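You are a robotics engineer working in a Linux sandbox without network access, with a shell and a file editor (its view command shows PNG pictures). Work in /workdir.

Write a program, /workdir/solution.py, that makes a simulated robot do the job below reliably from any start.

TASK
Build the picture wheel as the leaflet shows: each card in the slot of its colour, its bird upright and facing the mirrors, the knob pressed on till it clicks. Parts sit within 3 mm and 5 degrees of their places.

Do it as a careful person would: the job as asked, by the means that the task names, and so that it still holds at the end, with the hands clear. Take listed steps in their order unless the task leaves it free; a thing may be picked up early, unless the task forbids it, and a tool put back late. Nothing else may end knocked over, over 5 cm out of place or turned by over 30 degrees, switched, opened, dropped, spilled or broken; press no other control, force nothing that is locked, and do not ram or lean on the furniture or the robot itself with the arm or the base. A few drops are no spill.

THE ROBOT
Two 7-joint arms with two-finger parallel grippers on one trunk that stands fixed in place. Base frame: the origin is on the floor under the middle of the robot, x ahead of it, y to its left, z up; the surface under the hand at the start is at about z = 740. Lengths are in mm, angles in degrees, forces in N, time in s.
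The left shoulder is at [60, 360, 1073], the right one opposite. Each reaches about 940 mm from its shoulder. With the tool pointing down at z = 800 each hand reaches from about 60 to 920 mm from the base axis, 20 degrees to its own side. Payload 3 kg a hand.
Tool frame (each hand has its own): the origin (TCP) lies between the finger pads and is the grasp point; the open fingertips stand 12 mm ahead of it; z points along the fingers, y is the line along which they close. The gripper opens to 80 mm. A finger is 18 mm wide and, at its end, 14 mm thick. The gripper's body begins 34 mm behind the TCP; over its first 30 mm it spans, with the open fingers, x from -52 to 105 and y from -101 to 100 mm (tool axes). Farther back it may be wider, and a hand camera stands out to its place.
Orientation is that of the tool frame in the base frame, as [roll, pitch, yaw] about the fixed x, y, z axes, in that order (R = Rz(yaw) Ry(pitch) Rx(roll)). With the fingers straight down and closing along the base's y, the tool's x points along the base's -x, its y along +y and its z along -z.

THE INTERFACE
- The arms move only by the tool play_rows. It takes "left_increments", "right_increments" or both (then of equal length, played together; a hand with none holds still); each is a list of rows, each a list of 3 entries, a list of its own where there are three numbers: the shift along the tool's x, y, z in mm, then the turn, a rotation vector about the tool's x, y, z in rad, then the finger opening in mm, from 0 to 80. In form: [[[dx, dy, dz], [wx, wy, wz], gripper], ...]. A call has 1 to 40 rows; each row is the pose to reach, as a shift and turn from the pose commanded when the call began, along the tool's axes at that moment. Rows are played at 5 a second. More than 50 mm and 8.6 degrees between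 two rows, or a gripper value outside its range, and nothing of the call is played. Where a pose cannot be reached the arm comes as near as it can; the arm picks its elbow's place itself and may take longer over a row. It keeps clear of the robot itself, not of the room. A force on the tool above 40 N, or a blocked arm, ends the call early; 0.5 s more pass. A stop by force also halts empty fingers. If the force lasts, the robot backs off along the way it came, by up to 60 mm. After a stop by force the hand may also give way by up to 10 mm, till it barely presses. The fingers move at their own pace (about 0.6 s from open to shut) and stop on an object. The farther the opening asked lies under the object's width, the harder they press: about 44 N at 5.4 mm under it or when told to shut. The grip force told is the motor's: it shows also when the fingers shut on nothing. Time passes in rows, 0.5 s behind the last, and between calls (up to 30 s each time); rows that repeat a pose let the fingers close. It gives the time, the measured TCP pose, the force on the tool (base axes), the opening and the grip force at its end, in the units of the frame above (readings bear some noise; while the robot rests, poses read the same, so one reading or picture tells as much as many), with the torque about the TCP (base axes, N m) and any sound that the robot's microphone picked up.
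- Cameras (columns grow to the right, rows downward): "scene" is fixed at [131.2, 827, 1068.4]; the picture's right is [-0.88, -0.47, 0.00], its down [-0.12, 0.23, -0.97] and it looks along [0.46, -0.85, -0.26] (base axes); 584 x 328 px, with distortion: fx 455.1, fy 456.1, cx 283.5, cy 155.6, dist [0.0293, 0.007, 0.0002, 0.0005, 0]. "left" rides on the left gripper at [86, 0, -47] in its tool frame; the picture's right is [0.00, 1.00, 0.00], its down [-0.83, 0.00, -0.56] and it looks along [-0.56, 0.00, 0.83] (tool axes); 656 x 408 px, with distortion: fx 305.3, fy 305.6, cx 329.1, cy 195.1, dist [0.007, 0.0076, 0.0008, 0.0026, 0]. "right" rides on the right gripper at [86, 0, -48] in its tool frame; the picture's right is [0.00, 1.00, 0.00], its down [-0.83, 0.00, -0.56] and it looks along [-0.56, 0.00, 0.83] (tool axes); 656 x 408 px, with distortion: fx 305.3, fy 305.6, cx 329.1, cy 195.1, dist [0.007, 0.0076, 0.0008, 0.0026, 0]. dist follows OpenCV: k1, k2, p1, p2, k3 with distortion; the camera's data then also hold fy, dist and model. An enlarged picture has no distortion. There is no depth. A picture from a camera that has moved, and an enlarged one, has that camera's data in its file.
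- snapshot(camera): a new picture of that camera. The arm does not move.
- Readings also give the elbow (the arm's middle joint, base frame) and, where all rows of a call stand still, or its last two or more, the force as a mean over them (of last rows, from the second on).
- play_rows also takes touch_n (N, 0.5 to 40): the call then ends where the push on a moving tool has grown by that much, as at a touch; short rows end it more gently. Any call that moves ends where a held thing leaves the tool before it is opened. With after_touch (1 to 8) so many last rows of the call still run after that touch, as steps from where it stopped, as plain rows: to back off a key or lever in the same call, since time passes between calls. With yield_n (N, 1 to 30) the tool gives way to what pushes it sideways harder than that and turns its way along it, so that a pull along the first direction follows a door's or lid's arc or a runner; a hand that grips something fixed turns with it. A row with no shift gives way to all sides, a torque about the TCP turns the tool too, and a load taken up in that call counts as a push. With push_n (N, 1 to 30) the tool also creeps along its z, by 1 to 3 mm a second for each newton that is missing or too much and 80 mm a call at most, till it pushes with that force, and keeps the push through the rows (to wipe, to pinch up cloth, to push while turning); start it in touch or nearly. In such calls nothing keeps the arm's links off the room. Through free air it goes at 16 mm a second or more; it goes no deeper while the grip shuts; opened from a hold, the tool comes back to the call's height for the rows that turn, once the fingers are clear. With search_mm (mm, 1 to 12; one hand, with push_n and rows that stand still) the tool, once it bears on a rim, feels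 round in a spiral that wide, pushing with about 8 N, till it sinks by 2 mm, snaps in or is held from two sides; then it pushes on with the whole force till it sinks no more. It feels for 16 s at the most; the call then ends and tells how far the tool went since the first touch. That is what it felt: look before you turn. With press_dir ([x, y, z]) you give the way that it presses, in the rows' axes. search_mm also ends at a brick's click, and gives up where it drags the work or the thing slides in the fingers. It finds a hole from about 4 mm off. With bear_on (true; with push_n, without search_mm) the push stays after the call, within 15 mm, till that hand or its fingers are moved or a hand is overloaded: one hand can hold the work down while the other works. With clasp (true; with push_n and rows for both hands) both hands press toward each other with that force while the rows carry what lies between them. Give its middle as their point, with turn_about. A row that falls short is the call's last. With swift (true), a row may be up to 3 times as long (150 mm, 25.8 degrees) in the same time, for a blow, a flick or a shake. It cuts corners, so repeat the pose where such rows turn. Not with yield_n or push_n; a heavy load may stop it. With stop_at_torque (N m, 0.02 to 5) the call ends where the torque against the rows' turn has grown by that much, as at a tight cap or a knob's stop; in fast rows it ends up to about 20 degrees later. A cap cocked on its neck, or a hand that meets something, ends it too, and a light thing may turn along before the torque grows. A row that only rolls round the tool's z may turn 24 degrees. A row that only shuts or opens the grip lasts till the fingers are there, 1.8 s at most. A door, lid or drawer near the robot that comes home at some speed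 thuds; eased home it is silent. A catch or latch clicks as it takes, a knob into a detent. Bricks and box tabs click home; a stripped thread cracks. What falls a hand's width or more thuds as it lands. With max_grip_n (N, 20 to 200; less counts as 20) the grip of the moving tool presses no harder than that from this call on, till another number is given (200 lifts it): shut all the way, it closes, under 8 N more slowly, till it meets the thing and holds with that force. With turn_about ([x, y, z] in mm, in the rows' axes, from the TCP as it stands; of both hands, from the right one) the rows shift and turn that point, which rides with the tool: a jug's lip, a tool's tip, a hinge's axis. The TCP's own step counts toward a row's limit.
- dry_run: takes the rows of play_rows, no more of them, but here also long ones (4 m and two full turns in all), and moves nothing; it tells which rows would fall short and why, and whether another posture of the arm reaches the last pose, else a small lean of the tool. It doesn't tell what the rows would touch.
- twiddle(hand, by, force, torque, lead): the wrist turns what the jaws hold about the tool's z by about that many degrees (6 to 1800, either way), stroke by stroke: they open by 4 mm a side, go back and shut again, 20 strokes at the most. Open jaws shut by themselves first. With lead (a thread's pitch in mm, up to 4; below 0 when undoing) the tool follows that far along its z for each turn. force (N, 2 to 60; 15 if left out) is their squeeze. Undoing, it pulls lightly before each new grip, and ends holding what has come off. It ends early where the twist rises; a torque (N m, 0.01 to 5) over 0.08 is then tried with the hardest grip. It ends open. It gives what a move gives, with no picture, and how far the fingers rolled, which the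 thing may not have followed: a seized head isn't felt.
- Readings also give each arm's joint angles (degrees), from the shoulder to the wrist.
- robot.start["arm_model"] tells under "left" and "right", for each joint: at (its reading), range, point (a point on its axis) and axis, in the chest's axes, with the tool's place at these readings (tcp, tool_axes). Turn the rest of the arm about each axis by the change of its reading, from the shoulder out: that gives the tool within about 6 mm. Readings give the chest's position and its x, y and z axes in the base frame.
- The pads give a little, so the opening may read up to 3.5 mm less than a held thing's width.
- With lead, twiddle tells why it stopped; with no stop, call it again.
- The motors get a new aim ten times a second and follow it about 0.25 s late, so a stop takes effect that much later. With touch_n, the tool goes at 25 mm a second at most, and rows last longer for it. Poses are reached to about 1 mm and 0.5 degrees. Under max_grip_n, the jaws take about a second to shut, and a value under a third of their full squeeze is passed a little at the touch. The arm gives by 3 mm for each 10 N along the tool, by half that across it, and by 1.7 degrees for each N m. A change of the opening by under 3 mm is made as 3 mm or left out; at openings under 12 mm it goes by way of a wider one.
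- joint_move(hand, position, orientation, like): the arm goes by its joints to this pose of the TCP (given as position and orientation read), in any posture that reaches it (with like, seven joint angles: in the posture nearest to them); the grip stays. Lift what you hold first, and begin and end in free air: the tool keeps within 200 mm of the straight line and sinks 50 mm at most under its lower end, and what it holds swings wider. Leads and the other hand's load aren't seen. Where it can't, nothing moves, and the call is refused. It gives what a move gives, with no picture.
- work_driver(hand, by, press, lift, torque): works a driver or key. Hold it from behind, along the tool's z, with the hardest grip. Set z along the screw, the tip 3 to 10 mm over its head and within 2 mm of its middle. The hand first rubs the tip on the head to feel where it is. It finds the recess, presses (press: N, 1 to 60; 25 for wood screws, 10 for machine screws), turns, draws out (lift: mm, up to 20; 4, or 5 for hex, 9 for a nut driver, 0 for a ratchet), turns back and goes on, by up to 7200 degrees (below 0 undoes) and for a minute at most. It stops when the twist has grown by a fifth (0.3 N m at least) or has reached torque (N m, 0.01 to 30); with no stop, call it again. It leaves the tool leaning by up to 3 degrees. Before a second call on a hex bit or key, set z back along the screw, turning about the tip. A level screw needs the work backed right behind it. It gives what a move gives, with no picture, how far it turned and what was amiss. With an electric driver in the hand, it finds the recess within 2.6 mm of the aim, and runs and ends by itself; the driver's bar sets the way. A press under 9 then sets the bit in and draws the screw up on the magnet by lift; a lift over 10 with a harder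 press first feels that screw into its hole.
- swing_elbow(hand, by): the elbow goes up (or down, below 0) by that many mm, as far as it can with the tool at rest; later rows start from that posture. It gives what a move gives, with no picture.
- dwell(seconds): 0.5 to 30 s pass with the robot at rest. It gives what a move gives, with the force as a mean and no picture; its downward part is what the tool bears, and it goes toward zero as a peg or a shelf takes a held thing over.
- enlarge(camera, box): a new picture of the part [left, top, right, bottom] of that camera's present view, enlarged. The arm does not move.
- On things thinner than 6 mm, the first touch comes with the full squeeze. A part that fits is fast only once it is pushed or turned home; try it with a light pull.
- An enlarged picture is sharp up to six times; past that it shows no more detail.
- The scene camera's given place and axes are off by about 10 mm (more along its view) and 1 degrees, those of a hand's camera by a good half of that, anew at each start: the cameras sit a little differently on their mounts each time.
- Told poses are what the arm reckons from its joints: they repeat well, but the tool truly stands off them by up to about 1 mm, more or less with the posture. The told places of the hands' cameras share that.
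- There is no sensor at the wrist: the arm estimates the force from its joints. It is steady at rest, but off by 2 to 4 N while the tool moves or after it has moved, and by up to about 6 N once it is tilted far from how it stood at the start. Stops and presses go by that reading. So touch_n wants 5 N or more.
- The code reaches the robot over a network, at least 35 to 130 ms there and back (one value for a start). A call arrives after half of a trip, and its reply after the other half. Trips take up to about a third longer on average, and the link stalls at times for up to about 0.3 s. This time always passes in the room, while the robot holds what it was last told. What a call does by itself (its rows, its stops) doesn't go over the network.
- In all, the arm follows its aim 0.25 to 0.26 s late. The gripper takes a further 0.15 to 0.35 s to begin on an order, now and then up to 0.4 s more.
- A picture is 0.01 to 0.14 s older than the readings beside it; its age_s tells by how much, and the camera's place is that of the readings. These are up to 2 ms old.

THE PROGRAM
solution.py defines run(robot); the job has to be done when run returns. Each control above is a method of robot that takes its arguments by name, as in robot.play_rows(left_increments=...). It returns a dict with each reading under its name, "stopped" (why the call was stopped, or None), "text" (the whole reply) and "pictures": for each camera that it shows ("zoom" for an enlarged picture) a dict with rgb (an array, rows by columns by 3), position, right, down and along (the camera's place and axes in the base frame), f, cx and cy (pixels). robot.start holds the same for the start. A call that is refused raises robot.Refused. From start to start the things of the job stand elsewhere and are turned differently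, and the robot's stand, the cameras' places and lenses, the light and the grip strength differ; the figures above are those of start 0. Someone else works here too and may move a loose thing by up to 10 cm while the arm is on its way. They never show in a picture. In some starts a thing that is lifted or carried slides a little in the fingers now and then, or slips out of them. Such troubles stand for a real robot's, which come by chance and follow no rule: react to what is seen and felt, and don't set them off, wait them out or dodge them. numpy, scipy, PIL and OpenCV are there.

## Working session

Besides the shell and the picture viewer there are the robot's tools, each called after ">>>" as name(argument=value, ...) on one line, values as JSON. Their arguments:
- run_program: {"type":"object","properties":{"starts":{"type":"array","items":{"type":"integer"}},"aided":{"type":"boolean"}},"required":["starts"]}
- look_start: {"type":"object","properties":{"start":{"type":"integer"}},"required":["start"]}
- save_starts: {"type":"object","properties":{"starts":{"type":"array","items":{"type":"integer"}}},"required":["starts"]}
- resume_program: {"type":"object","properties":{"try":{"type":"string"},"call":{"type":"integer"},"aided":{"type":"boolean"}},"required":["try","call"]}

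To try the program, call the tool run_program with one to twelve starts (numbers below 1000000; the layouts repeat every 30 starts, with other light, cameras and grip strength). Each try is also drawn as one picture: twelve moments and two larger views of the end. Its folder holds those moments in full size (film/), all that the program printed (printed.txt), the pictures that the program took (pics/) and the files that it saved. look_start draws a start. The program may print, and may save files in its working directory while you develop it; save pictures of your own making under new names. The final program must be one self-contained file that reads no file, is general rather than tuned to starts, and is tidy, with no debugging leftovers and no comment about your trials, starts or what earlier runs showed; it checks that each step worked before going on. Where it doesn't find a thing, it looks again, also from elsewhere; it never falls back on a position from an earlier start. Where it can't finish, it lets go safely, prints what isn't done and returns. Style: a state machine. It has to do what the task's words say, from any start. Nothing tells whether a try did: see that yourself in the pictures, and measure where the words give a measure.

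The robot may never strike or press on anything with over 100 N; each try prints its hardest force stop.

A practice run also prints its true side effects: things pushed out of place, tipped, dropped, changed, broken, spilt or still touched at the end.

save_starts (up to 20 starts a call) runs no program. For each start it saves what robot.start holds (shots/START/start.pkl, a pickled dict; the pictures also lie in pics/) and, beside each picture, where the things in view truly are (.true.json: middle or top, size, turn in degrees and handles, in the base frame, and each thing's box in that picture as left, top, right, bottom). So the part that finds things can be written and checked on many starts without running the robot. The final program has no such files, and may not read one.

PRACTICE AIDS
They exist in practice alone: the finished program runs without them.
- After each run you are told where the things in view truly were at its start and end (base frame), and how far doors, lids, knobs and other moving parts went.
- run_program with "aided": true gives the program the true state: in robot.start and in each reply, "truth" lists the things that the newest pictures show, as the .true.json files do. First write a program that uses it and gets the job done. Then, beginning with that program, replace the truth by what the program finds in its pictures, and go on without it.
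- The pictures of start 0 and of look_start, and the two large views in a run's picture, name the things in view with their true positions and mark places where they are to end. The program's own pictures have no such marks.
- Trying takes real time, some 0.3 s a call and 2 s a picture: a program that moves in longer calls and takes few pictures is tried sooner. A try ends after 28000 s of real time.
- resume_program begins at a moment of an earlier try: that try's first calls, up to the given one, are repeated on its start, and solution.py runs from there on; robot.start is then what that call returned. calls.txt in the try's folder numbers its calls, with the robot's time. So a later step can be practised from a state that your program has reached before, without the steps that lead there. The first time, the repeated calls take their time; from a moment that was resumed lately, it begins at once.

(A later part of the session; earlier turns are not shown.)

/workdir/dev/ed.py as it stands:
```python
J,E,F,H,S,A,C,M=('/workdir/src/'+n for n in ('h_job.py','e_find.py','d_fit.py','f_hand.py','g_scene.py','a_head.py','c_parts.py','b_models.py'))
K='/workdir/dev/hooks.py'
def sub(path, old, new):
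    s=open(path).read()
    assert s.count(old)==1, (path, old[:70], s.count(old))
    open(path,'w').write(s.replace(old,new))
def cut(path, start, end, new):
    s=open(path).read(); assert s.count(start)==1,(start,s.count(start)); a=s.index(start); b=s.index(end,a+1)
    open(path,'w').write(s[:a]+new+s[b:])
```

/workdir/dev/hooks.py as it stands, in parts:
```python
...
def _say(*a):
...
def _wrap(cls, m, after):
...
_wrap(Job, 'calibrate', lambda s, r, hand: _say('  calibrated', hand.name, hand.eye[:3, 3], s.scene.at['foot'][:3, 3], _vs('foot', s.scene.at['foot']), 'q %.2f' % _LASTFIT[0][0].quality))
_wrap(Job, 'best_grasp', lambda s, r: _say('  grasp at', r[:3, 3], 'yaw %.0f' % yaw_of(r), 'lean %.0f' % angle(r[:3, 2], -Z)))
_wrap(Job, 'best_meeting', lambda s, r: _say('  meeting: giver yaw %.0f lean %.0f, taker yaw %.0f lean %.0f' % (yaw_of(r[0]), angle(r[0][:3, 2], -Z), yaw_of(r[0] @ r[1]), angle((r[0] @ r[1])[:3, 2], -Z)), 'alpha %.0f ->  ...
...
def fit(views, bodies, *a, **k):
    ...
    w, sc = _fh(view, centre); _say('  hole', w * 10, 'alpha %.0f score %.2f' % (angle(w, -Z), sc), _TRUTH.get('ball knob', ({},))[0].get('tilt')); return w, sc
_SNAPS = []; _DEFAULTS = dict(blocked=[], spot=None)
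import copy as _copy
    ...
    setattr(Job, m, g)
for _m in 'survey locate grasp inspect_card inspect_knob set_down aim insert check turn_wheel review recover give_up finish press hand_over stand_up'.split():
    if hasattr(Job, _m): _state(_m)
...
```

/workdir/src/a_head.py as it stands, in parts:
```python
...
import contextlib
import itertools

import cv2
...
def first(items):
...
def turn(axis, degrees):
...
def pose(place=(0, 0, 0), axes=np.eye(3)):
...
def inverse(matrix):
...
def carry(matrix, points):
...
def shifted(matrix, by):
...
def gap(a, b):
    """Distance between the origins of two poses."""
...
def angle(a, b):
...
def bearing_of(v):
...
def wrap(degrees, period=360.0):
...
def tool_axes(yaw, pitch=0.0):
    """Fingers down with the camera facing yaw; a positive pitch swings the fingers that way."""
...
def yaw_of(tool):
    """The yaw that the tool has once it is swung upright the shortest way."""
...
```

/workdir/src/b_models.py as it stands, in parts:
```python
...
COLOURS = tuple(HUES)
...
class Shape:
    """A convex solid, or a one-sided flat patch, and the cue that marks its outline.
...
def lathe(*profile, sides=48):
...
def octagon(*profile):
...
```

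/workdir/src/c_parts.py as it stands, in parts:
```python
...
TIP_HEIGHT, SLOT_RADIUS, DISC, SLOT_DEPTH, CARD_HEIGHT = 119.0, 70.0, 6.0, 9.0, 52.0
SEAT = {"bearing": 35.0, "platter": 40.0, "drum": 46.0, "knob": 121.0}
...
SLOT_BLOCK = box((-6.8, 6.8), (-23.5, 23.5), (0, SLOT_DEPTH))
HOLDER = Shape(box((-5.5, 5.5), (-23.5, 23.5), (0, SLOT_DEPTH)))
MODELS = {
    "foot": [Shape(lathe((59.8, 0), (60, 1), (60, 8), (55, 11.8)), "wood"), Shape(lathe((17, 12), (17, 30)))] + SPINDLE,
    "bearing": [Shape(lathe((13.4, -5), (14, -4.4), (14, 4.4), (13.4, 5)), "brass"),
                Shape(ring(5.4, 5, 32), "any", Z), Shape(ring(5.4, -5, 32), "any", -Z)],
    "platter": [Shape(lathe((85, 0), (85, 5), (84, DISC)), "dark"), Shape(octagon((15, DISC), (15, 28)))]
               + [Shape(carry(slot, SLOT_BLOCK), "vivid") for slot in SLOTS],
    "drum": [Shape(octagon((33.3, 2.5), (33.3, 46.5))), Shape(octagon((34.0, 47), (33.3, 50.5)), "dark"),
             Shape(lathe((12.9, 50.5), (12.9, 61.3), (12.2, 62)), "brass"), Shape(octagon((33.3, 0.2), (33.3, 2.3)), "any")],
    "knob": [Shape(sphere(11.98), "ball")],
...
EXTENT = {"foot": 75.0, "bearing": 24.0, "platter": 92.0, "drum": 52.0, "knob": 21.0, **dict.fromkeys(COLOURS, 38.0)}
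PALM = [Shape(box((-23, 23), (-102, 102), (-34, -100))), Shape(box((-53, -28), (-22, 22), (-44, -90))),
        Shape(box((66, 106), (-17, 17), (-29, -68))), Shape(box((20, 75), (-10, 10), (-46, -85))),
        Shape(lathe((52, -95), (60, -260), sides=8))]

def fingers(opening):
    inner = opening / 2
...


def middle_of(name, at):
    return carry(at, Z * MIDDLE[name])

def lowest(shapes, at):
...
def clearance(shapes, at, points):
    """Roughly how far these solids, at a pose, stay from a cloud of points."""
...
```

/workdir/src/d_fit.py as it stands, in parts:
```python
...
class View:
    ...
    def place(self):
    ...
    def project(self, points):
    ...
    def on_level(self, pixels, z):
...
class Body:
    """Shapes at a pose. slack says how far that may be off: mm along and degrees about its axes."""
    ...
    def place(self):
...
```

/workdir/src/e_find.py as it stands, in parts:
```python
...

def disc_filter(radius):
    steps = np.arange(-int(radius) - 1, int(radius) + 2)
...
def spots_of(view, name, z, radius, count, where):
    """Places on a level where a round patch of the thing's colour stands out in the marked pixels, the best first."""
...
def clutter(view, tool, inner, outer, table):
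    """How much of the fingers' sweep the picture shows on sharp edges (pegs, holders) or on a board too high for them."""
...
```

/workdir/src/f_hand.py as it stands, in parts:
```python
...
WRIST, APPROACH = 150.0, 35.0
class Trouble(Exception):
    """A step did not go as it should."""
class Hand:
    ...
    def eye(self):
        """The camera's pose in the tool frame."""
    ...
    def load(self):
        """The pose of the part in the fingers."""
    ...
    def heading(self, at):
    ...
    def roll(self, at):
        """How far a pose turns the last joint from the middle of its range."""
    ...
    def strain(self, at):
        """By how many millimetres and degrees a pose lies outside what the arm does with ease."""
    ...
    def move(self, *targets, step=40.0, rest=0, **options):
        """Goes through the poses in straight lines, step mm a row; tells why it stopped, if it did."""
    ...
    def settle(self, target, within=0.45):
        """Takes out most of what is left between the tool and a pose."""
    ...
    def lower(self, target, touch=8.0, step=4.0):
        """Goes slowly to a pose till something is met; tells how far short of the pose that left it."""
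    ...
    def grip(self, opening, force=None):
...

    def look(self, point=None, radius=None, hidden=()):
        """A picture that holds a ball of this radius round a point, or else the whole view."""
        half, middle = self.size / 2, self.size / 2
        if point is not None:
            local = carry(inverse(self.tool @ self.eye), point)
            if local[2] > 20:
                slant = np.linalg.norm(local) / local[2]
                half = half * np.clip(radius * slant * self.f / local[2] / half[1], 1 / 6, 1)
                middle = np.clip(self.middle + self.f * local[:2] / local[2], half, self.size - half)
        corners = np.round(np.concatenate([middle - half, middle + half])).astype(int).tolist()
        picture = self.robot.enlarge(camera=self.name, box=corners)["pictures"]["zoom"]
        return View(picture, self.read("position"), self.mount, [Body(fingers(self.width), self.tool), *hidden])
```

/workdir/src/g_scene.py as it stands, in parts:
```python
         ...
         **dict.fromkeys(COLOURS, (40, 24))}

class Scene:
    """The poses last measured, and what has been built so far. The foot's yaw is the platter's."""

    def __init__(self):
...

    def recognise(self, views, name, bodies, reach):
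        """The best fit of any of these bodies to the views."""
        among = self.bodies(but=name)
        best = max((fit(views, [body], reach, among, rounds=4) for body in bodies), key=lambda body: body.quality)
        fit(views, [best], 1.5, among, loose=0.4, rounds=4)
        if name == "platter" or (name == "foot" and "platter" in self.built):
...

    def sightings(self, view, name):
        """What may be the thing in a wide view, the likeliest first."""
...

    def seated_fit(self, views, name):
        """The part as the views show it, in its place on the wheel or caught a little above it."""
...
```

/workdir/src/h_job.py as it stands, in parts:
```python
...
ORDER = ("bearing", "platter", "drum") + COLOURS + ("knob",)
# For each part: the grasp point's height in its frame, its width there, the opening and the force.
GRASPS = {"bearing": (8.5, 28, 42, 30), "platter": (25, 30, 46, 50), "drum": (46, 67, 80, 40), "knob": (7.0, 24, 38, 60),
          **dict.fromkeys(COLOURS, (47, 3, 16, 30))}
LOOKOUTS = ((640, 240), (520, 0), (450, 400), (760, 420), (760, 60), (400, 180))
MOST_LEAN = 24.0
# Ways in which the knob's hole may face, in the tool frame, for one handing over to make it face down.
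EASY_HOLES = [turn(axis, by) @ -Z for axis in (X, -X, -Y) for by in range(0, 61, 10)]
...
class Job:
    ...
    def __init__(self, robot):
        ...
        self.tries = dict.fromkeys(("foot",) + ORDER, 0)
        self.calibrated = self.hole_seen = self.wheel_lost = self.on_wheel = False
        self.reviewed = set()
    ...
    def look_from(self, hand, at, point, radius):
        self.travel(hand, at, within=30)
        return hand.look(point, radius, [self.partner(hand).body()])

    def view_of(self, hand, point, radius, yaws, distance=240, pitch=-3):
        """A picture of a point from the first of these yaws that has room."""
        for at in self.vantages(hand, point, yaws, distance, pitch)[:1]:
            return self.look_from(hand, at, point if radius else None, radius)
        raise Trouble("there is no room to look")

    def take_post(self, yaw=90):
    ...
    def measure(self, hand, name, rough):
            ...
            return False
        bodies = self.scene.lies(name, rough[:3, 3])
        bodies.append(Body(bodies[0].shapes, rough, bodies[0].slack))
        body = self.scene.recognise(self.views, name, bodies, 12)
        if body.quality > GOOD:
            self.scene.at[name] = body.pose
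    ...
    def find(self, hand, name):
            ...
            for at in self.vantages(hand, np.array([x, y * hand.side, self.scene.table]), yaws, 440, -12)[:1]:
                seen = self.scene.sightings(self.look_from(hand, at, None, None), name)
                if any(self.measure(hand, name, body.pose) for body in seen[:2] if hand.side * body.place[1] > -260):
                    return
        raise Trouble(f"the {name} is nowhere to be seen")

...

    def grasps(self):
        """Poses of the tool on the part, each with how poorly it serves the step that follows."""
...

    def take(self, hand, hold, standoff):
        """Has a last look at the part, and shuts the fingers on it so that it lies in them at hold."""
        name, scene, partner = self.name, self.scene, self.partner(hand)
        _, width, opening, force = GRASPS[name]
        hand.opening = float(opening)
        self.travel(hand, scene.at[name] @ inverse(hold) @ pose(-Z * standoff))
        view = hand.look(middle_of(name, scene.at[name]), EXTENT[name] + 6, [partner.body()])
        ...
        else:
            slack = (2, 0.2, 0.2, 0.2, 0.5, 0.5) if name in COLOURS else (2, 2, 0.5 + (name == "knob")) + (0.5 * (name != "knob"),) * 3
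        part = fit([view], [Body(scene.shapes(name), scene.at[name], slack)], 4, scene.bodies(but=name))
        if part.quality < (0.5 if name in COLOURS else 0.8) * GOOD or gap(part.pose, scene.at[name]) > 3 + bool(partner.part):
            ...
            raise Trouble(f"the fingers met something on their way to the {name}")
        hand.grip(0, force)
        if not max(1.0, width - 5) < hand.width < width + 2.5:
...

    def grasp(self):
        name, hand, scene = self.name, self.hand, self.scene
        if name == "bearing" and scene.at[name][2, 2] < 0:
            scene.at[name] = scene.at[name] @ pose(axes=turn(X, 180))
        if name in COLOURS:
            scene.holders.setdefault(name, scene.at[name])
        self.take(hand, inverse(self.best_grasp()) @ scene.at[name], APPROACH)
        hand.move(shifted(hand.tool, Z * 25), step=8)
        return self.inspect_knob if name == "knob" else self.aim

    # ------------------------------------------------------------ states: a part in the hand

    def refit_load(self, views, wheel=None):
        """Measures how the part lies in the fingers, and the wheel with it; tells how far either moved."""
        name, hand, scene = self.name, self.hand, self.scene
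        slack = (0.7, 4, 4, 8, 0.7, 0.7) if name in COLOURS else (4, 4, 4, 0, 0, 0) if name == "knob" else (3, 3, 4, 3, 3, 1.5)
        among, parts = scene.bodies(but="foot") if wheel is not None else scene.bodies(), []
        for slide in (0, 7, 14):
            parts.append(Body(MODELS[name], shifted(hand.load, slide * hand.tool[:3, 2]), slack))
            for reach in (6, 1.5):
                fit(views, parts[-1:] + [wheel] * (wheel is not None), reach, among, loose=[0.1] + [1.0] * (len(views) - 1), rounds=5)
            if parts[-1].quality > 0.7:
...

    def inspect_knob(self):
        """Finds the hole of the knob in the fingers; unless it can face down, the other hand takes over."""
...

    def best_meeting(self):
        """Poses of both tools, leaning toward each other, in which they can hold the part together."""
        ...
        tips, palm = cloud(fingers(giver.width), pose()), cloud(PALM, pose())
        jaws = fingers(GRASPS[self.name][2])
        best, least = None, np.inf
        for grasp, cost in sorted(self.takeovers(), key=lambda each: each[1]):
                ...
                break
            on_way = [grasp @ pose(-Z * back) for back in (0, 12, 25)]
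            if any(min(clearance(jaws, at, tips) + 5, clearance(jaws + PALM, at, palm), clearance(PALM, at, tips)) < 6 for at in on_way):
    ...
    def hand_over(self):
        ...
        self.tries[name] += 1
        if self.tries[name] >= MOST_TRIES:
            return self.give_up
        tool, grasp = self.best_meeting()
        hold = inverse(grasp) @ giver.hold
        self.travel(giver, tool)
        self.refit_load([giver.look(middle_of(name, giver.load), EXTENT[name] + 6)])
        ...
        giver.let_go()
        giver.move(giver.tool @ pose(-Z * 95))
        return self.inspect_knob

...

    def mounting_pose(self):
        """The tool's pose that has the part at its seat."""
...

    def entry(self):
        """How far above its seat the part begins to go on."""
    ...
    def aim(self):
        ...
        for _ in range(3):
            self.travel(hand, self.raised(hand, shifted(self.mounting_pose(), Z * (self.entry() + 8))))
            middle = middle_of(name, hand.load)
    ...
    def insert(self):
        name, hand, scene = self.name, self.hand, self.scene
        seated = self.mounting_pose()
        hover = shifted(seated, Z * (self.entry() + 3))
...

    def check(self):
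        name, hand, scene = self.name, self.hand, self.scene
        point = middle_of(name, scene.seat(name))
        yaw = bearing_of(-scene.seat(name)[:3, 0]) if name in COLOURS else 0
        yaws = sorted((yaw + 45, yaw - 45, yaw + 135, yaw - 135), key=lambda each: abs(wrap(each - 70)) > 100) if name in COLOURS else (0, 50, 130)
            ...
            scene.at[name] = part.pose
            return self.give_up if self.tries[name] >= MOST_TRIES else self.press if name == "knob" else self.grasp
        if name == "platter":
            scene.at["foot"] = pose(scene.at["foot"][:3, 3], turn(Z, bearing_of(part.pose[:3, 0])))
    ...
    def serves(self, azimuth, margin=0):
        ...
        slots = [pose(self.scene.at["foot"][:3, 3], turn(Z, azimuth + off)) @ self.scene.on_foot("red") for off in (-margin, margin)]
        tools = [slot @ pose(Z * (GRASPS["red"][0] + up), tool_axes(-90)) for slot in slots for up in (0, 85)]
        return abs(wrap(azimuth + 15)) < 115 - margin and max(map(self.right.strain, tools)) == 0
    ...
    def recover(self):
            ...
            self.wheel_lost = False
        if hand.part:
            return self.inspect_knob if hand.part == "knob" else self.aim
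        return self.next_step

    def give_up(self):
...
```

View /workdir/tmp/a.png

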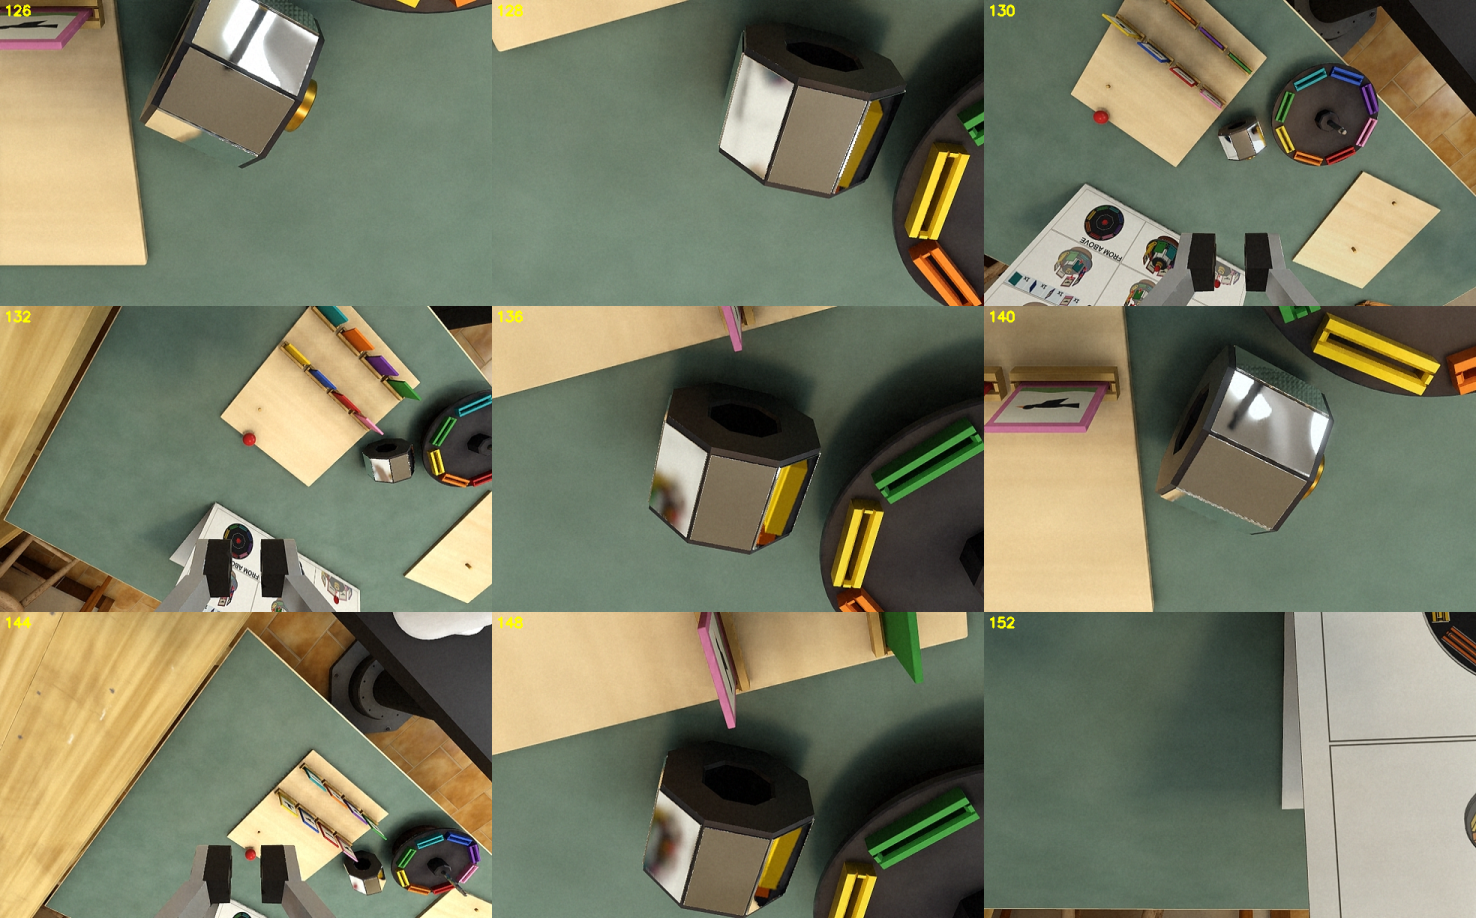

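```bash
cd /workdir && cp -r src src_bak3 && grep -n 'GRASPS\|MODELS\["platter"\]\|mounting_pose' src/*.py dev/hooks.py | cut -c1-140 && cat > tmp/e5.py <<'E'
import sys; sys.path.insert(0,'/workdir/dev')
from ed import *
# ---- parts
sub(C,'''[Shape(lathe((85, 0), (85, 5), (84, DISC)), "dark"), Shape(octagon((15, DISC), (15, 28)))]''','''[Shape(octagon((15, DISC), (15, 28))), Shape(lathe((85, 0), (85, 5), (84, DISC)), "dark")]''')
sub(C,'''Shape(octagon((33.3, 0.2), (33.3, 2.3)), "any")],''','''Shape(octagon((33.3, 0.2), (33.3, 2.3)), "any"),
             Shape(octagon((15.6, 0.1)), "dark", -Z)],''')
sub(C,'''def middle_of(name, at):''','''# For each part: the height of the grasp point in its frame, and the force of the grip.
GRIPS = {"bearing": (8.5, 30), "platter": (25, 50), "drum": (46, 40), "knob": (7.0, 60), **dict.fromkeys(COLOURS, (47, 30))}
CARD_FLIPS = [pose(Z * CARD_HEIGHT / 2, axes) @ pose(-Z * CARD_HEIGHT / 2) for axes in (np.eye(3), turn(X, 180), turn(Y, 180), turn(Z, 180))]


def grips(name):
    """Ways to take a part other than the knob, as poses of the tool in its frame."""
    height = GRIPS[name][0]
    if name in COLOURS:
        for flip in CARD_FLIPS:
            yield flip @ pose(Z * height, tool_axes(-90))
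            yield flip @ pose(Z * 22, turn(X, 90)) @ pose(Z * 15, tool_axes(-90))
            yield flip @ pose((-9.8, 0, 18), tool_axes(0, 90))
        return
    for end in [pose()] + [pose(Z * 50, turn(X, 180))] * (name == "drum"):
        for yaw, pitch in itertools.product(range(0, 360, 5 if name == "bearing" else 45), (0, 12, -12, 24, -24)):
            yield end @ pose(Z * (height + abs(pitch) / 8 * (name != "drum")), tool_axes(yaw, pitch))
            if name == "drum" and abs(pitch) < 20:
                yield end @ pose(Z * 13, tool_axes(yaw, 90 + pitch)) @ pose(-Z * 8)


def span(name, hold):
    """The width of a part between the fingers, and the opening with which they go round it."""
    width = float(np.ptp(carry(hold, MODELS[name][0].points)[:, 1]))
    return width, min(80.0, width + 14)


def lean(hold):
    """How far a tool is from pointing down the axis of what it holds."""
    return angle(hold[:3, 2], -Z)


def middle_of(name, at):''')
# ---- hand
cut(H,'    def look(self, point=None','\n\n\n' if False else '        picture = self.robot.enlarge','''    def look(self, point=None, radius=None, hidden=()):
        """A picture that holds a ball of this radius round a point, or else the whole view."""
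        half, middle = self.size / 2, self.size / 2
        if point is not None:
            local = carry(inverse(self.tool @ self.eye), point)
            if local[2] > 20:
                slant = np.linalg.norm(local) / local[2]
                half = half * np.clip(radius * slant * self.f / local[2] / half[1], 1 / 6, 1)
                middle = np.clip(self.middle + self.f * local[:2] / local[2], half, self.size - half)
        return self.crop(middle - half, middle + half, hidden)

    def scan(self, closely, hidden):
        """The whole view and then, if asked, its four quarters."""
        yield self.look(hidden=hidden)
        for corner in itertools.product((0, 0.45), repeat=2) if closely else ():
            yield self.crop(self.size * corner, self.size * np.add(corner, 0.55), hidden)

    def crop(self, low, high, hidden):
        corners = np.round(np.concatenate([low, high])).astype(int).tolist()
''')
# ---- find
sub(E,'def disc_filter(','''def covered(view, bodies):
    """Marks the pixels that these bodies take up."""
    mask = np.zeros(view.rgb.shape[:2], np.uint8)
    for body in bodies:
        for shape in body.shapes:
            pixels = np.clip(view.project(carry(body.pose, shape.points)), -2e4, 2e4)
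            cv2.fillConvexPoly(mask, cv2.convexHull(pixels.round().astype(np.int32)), 1)
    return cv2.dilate(mask, np.ones((5, 5), np.uint8)) > 0


def disc_filter(''')
# ---- scene
sub(S,'''    def recognise(self, views''','''    def falls(self, name, centre):
        """The ways in which a card or the drum may have fallen, with its centre at a point."""
        if name == "drum":
            ways = [turn(Z, yaw) @ turn(Y, 90) for yaw in range(0, 360, 20)] + [turn(Z, yaw) @ turn(Y, 180) for yaw in (0, 15, 30)]
        else:
            ways = [turn(Z, yaw) @ turn(Y, -90) for yaw in range(0, 360, 20)] + [turn(Z, yaw) @ turn(Y, 90) for yaw in range(0, 180, 20)]
        return [Body(MODELS[name], pose(centre, axes) @ pose(-Z * 26), FALLEN) for axes in ways]

    def recognise(self, views''')
sub(S,'''        best = max((fit(views, [body], reach, among, rounds=4) for body in bodies), key=lambda body: body.quality)
''','''        best = max((fit(views, [body], reach, among, rounds=4) for body in bodies), key=lambda body: body.quality ** 2 * body.support)
''')
sub(S,'''

class Scene:''','''FALLEN = (15, 15, 15, 12, 12, 12)


class Scene:''')
cut(S,'    def sightings(self','    def seated_fit(','''    def identify(self, views, name, rough, reach):
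        """The thing near a rough pose, as it usually stands or else as it may have fallen."""
        usual = self.lies(name, rough[:3, 3])
        body = self.recognise(views, name, usual + [Body(usual[0].shapes, rough, usual[0].slack)], reach)
        if body.quality < 0.7 and name in COLOURS + ("drum",):
            flips = CARD_FLIPS if name in COLOURS else [pose(), pose(Z * 50, turn(X, 180))]
            ways = self.falls(name, carry(rough, Z * 26)) + [Body(MODELS[name], rough @ flip, FALLEN) for flip in flips]
            fallen = self.recognise(views, name, ways, 1.5 * reach)
            body = fallen if fallen.quality > body.quality + 0.1 else body
        return body

    def sightings(self, view, name, fallen=False):
        """What may be the thing in a wide view, the likeliest first."""
        kind = "platter" if name == "foot" and "platter" in self.built else name
        height, radius = PATCH[kind]
        level = self.table + height + (SEAT["platter"] if kind != name else 0)
        if name in COLOURS and "platter" in self.built:
            alike = [Body([Shape(SLOT_BLOCK)], self.seat(name))] + [self.leaflet] * (self.leaflet is not None)
        else:
            alike = [body for body in self.bodies(but=name) if HOLDER not in body.shapes]
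        found = []
        for spot in spots_of(view, kind, level, radius, 4, self.over_table(view) & ~covered(view, alike)):
            found.append(self.recognise([view], name, self.lies(name, spot), 16))
            if fallen and found[-1].quality < 0.7 and name in COLOURS + ("drum",):
                on_wheel = np.linalg.norm((spot - self.at["foot"][:3, 3])[:2]) < 100
                for rest in (36,) if name == "drum" else (6, 65)[:1 + on_wheel]:
                    found.append(self.recognise([view], name, self.falls(name, view.on_level(view.project(spot), self.table + rest)), 20))
        return sorted((body for body in found if body.quality > 0.3), key=lambda body: -body.quality)

''')
# ---- job
cut(J,"# For each part: the grasp point's height",'LOOKOUTS =','')
sub(J,'self.calibrated = self.hole_seen = self.wheel_lost = self.on_wheel = False','self.calibrated = self.hole_seen = self.in_doubt = self.wheel_lost = self.on_wheel = False')
sub(J,'''        bodies = self.scene.lies(name, rough[:3, 3])
        bodies.append(Body(bodies[0].shapes, rough, bodies[0].slack))
        body = self.scene.recognise(self.views, name, bodies, 12)
''','''        body = self.scene.identify(self.views, name, rough, 12)
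''')
sub(J,'''                seen = self.scene.sightings(self.look_from(hand, at, None, None), name)
                if any(self.measure(hand, name, body.pose) for body in seen[:2] if hand.side * body.place[1] > -260):
                    return
''','''                self.travel(hand, at, within=30)
                seen = []
                for view in hand.scan(name in COLOURS, [self.partner(hand).body()]):
                    seen += [body for body in self.scene.sightings(view, name, True) if hand.side * body.place[1] > -260]
                    if any(body.quality > 0.7 for body in seen):
                        break
                if any(self.measure(hand, name, body.pose) for body in sorted(seen, key=lambda body: -body.quality)[:2]):
                    return
''')
cut(J,'    def grasps(self):','    def take(self','''    def onward(self, hand, hold):
        """How poorly a way of holding the part serves to put it on; from UNFIT on it has to change hands."""
        if lean(hold) > MOST_LEAN + 8:
            return UNFIT + 15 + inverse(hold)[2, 3] / 5
        tool = self.mounting_pose(hand, hold)
        return lean(hold) / 2 + 2 * hand.strain(shifted(tool, Z * 60)) + 20 * (abs(hand.roll(tool)) > 130)

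    def grasps(self, hand):
        """Poses of the tool on the part, each with how poorly it serves the step that follows."""
        at = self.scene.at[self.name]
        if self.name != "knob":
            yield from ((at @ grip, self.onward(hand, inverse(grip))) for grip in grips(self.name) if lean(at @ grip) < 62)
            return
        for yaw, pitch in itertools.product(range(0, 360, 5), (0, -15, -30, 12)):
            axes = tool_axes(yaw, pitch)
            if self.hole_seen:
                hole = axes.T @ -at[:3, 2]
                cost = min(1.4 * angle(hole, Z), 10 + 1.4 * angle(hole, max(EASY_HOLES, key=hole.dot)), 34) / 3
            else:
                cost = abs(pitch) / 5
            yield pose(at[:3, 3], axes) @ pose(-Z * GRIPS["knob"][0]), cost + abs(pitch) / 15

    def best_grasp(self, hand, nadir):
        """The grasp that is least awkward and keeps clearest of all else, and its cost."""
        name, scene = self.name, self.scene
        points, best = scene.obstacles(but=name), (np.inf, None)
        for tool, cost in self.grasps(hand):
            width, opening = span(name, inverse(tool) @ scene.at[name])
            jaws = fingers(round(opening))
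            cost += abs(hand.roll(tool)) / 100 + 2 * hand.strain(tool) + max(0, lean(tool) - 30) / 2
            cost += 40 * sum(gap(tool, at) < 10 and abs(wrap(yaw_of(tool) - yaw_of(at), 180)) < 25 for at in self.blocked)
            cost += 10 * max(0, scene.table + (-1 if name in COLOURS else 1) - lowest(jaws, tool))
            cost += 2 * max(0, scene.table + 19 - lowest(PALM, tool))
            if cost < best[0] and nadir is not None:
                cost += 150 * clutter(nadir, tool, width / 2 + 3, opening / 2 + 16, scene.table)
            if cost < best[0]:
                cost += 3 * max(0, 8 - min(clearance(jaws + PALM, tool @ pose(-Z * up), points) for up in (0, APPROACH)))
            best = min(best, (cost, tool), key=first)
        return best

''')
sub(C,'def fingers(opening):','@functools.lru_cache(maxsize=64)\ndef fingers(opening):')
sub(A,'import itertools\n','import functools\nimport itertools\n')
sub(J,'MOST_LEAN = 24.0\n','MOST_LEAN, UNFIT = 24.0, 45.0\n')
sub(J,'''        _, width, opening, force = GRASPS[name]
        hand.opening = float(opening)
''','''        width, hand.opening = span(name, hold)
''')
sub(J,'''        else:
            slack = (2, 0.2, 0.2, 0.2, 0.5, 0.5) if name in COLOURS else''','''        elif angle(scene.at[name][:3, 2], Z) > 20 and name != "knob":
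            slack = (1, 1, 1, 0.5, 0.5, 0.5)
        else:
            slack = (2, 0.2, 0.2, 0.2, 0.5, 0.5) if name in COLOURS else''')
sub(J,'hand.grip(0, force)','hand.grip(0, 20 if name in COLOURS and width > 10 else GRIPS[name][1])')
cut(J,'    def grasp(self):','    # ------------------------------------------------------------ states: a part in the hand','''    def grasp(self):
        name, scene, nadir = self.name, self.scene, None
        at = scene.at[name]
        if name in ("bearing", "knob"):
            nadir = self.view_of(self.hand, at[:3, 3], 45, (75, 120, 10, 170), 240, -30)
        cost, tool = self.best_grasp(self.hand, nadir)
        if cost > UNFIT:
            rival = self.best_grasp(self.other, nadir)
            if rival[0] < cost - 10:
                self.hand, self.other, tool = self.other, self.hand, rival[1]
        if tool is None:
            raise Trouble(f"there is no way to take the {name}")
        if name in COLOURS:
            self.in_doubt = self.tries[name] > 0 or angle(at[:3, 2], Z) > 12
            if not self.in_doubt:
                scene.holders[name] = at
        self.take(self.hand, inverse(tool) @ at, APPROACH)
        self.hand.move(shifted(self.hand.tool, Z * 25), step=8)
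        return self.consider

''')
sub(J,'''        slack = (0.7, 4, 4, 8, 0.7, 0.7) if name in COLOURS else (4, 4, 4, 0, 0, 0) if name == "knob" else (3, 3, 4, 3, 3, 1.5)
''','''        slack = (4, 4, 4, 0, 0, 0) if name == "knob" else (3, 3, 4, 3, 3, 1.5)
        if name in COLOURS:
            slack = (np.array([(4, 0.7, 4), (0.7, 8, 0.7)]) @ np.abs(hand.hold[:3, :3])).ravel()
''')
cut(J,'    def inspect_knob(self):','    def best_meeting(','''    def consider(self):
        """Goes on to put the part on, if it is known to lie in the fingers the right way round."""
        if self.name == "knob":
            return self.inspect_knob
        if self.name in COLOURS and self.in_doubt:
            return self.inspect_card
        return self.aim if self.onward(self.hand, self.hand.hold) < UNFIT else self.hand_over

    def show(self, pitch):
        """Holds the part out over the wheel, and looks at it with both cameras."""
        hand, radius = self.hand, EXTENT[self.name] + 5
        self.travel(hand, pose(carry(self.scene.at["foot"], Z * 215) + Y * 40 * hand.side, tool_axes(-90 * hand.side, pitch)))
        point = middle_of(self.name, hand.load)
        return [hand.look(point, radius), self.watch(point, radius)]

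    def inspect_card(self):
        """Finds which way round a card lies in the fingers."""
        hand = self.hand
        by_faces = abs(hand.hold[1, 0]) > 0.7
        views = self.show(0 if by_faces else 65)
        if by_faces:
            self.travel(hand, hand.tool @ pose(axes=turn(Z, -60 * hand.side)))
        ways = [Body(MODELS[self.name], hand.load @ flip, (2, 2, 2, 3, 3, 3)) for flip in CARD_FLIPS]
        hand.hold = inverse(hand.tool) @ self.scene.recognise(views, self.name, ways, 6).pose
        self.refit_load(views)
        self.in_doubt = False
        return self.consider

    def inspect_knob(self):
        """Finds the hole of the knob in the fingers; unless it can face down, the other hand takes over."""
        hand = self.hand
        if self.hole_seen and lean(hand.hold) > 2 * MOST_LEAN:
            return self.hand_over
        self.hole_seen = False
        for pitch in (65, 0):
            views = self.show(pitch)
            self.refit_load(views)
            if any(self.note_hole(view, hand.load[:3, 3]) for view in views[::-1]):
                hand.hold = inverse(hand.tool) @ self.scene.at.pop("knob")
                return self.aim if lean(hand.hold) < MOST_LEAN else self.hand_over
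        return self.hand_over

    def takeovers(self):
        """Poses of the free hand on the part, in the frame of the hand that has it, each with its cost."""
        hold, steps = self.hand.hold, range(-60, 61, 10)
        if self.name != "knob":
            yield from ((hold @ grip, self.onward(self.other, inverse(grip))) for grip in grips(self.name))
            return
        for about_y, about_x, spin in itertools.product(steps, steps, (90, -90)):
            axes = turn(Y, about_y) @ turn(X, 180 + about_x) @ turn(Z, spin)
            off = angle(axes[:, 2], -hold[:3, 2])
            cost = self.hole_seen * (off / 2 if off < MOST_LEAN - 4 else 35 - off / 10)
            yield pose(hold[:3, 3], axes) @ pose(-Z * GRIPS["knob"][0]), cost + np.hypot(about_y, about_x) / 15

''')
sub(J,'''        jaws = fingers(GRASPS[self.name][2])
''','')
sub(J,'''            on_way = [grasp @ pose(-Z * back)''','''            jaws = fingers(round(span(self.name, inverse(grasp) @ giver.hold)[1]))
            on_way = [grasp @ pose(-Z * back)''')
sub(J,'''        giver.move(giver.tool @ pose(-Z * 95))
        return self.inspect_knob''','''        giver.move(giver.tool @ pose(-Z * 95))
        return self.consider''')
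cut(J,'    def mounting_pose(self):','    def entry(self)','''    def mounting_pose(self, hand, hold):
        """The pose of a tool that holds the part at its seat."""
        name, seat = self.name, self.scene.seat(self.name)
        if name == "platter":
            seat = pose(seat[:3, 3], turn(Z, self.first_slot()))
        turns = (0,) if name in COLOURS + ("platter",) else range(0, 360, 45)
        tools = [seat @ pose(axes=turn(Z, by)) @ inverse(hold) for by in turns]
        return min(tools, key=lambda tool: 0.05 * abs(wrap(yaw_of(tool))) + 9 * hand.strain(shifted(tool, Z * 60)))

''')
sub(J,'shifted(self.mounting_pose(), Z','shifted(self.mounting_pose(hand, hand.hold), Z')
sub(J,'seated = self.mounting_pose()','seated = self.mounting_pose(hand, hand.hold)')
sub(J,'(GRASPS["red"][0] + up)','(GRIPS["red"][0] + up)')
sub(J,'''    def check(self):''','''    def push_down(self):
        """Pushes bearing or platter home where it has caught on the spindle, from aslant, a finger on each side."""
        name, hand, scene = self.name, self.hand, self.scene
        top = pose(Z * MODELS[name][0].points[:, 2].max())
        home = pose((scene.seat(name) @ top)[:3, 3], tool_axes(hand.heading(scene.at["foot"]) + 180, -53)) @ pose((9.5, 0, -12))
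        above = shifted(home, Z * (gap(scene.at[name], scene.seat(name)) + 7))
        hand.opening = 15.0
        self.travel(hand, above @ pose(-Z * APPROACH))
        hand.settle(above @ pose(-Z * (APPROACH - 10)), within=0.7)
        if hand.lower(above) < 3:
            hand.lower(home, touch=15, step=3)
        hand.move(hand.tool @ pose((0, 0, -45)), step=10)
        return self.check

    def check(self):''')
sub(J,'yaw = bearing_of(-scene.seat(name)[:3, 0]) if name in COLOURS else 0','yaw = -hand.side * bearing_of(-scene.seat(name)[:3, 0])')
sub(J,'''            return self.give_up if self.tries[name] >= MOST_TRIES else self.press if name == "knob" else self.grasp
''','''            if self.tries[name] >= MOST_TRIES:
                return self.give_up
            threaded = name in ("bearing", "platter") and part.place[2] < scene.table + TIP_HEIGHT - 24
            return self.press if name == "knob" else self.push_down if threaded else self.grasp
''')
sub(J,'''        if hand.part:
            return self.inspect_knob if hand.part == "knob" else self.aim
        return self.next_step
''','''        return self.consider if hand.part else self.next_step
''')
sub(K,"_DEFAULTS = dict(blocked=[], spot=None)","_DEFAULTS = dict(blocked=[], in_doubt=False)")
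sub(K,"hand_over stand_up'","hand_over push_down'")
sub(K,"_wrap(Job, 'best_grasp', lambda s, r: _say('  grasp at', r[:3, 3], 'yaw %.0f' % yaw_of(r), 'lean %.0f' % angle(r[:3, 2], -Z)))","_wrap(Job, 'best_grasp', lambda s, r, h, n: r[1] is not None and _say('  grasp at', h.name, r[1][:3, 3], 'yaw %.0f' % wrap(yaw_of(r[1])), 'lean %.0f' % angle(r[1][:3, 2], -Z), 'cost %.0f' % r[0]))")
E
python tmp/e5.py; python dev/build.py
```

```text
src/g_scene.py:83:            platter = Body(MODELS["platter"], best.pose @ lift)
src/h_job.py:6:GRASPS = {"bearing": (8.5, 28, 42, 30), "platter": (25, 30, 46, 50), "drum": (46, 67, 80, 40), "knob": (7.0, 24, 38, 60),
src/h_job.py:261:        height = GRASPS[name][0]
src/h_job.py:285:        _, width, opening, _ = GRASPS[name]
src/h_job.py:308:        _, width, opening, force = GRASPS[name]
src/h_job.py:389:            yield pose(hold[:3, 3], axes) @ pose(-Z * GRASPS["knob"][0]), cost + np.hypot(about_y, about_x) / 15
src/h_job.py:395:        jaws = fingers(GRASPS[self.name][2])
src/h_job.py:465:    def mounting_pose(self):
src/h_job.py:486:            self.travel(hand, self.raised(hand, shifted(self.mounting_pose(), Z * (self.entry() + 8))))
src/h_job.py:501:        seated = self.mounting_pose()
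src/h_job.py:567:        tools = [slot @ pose(Z * (GRASPS["red"][0] + up), tool_axes(-90)) for slot in slots for up in (0, 85)]
1903 lines
```

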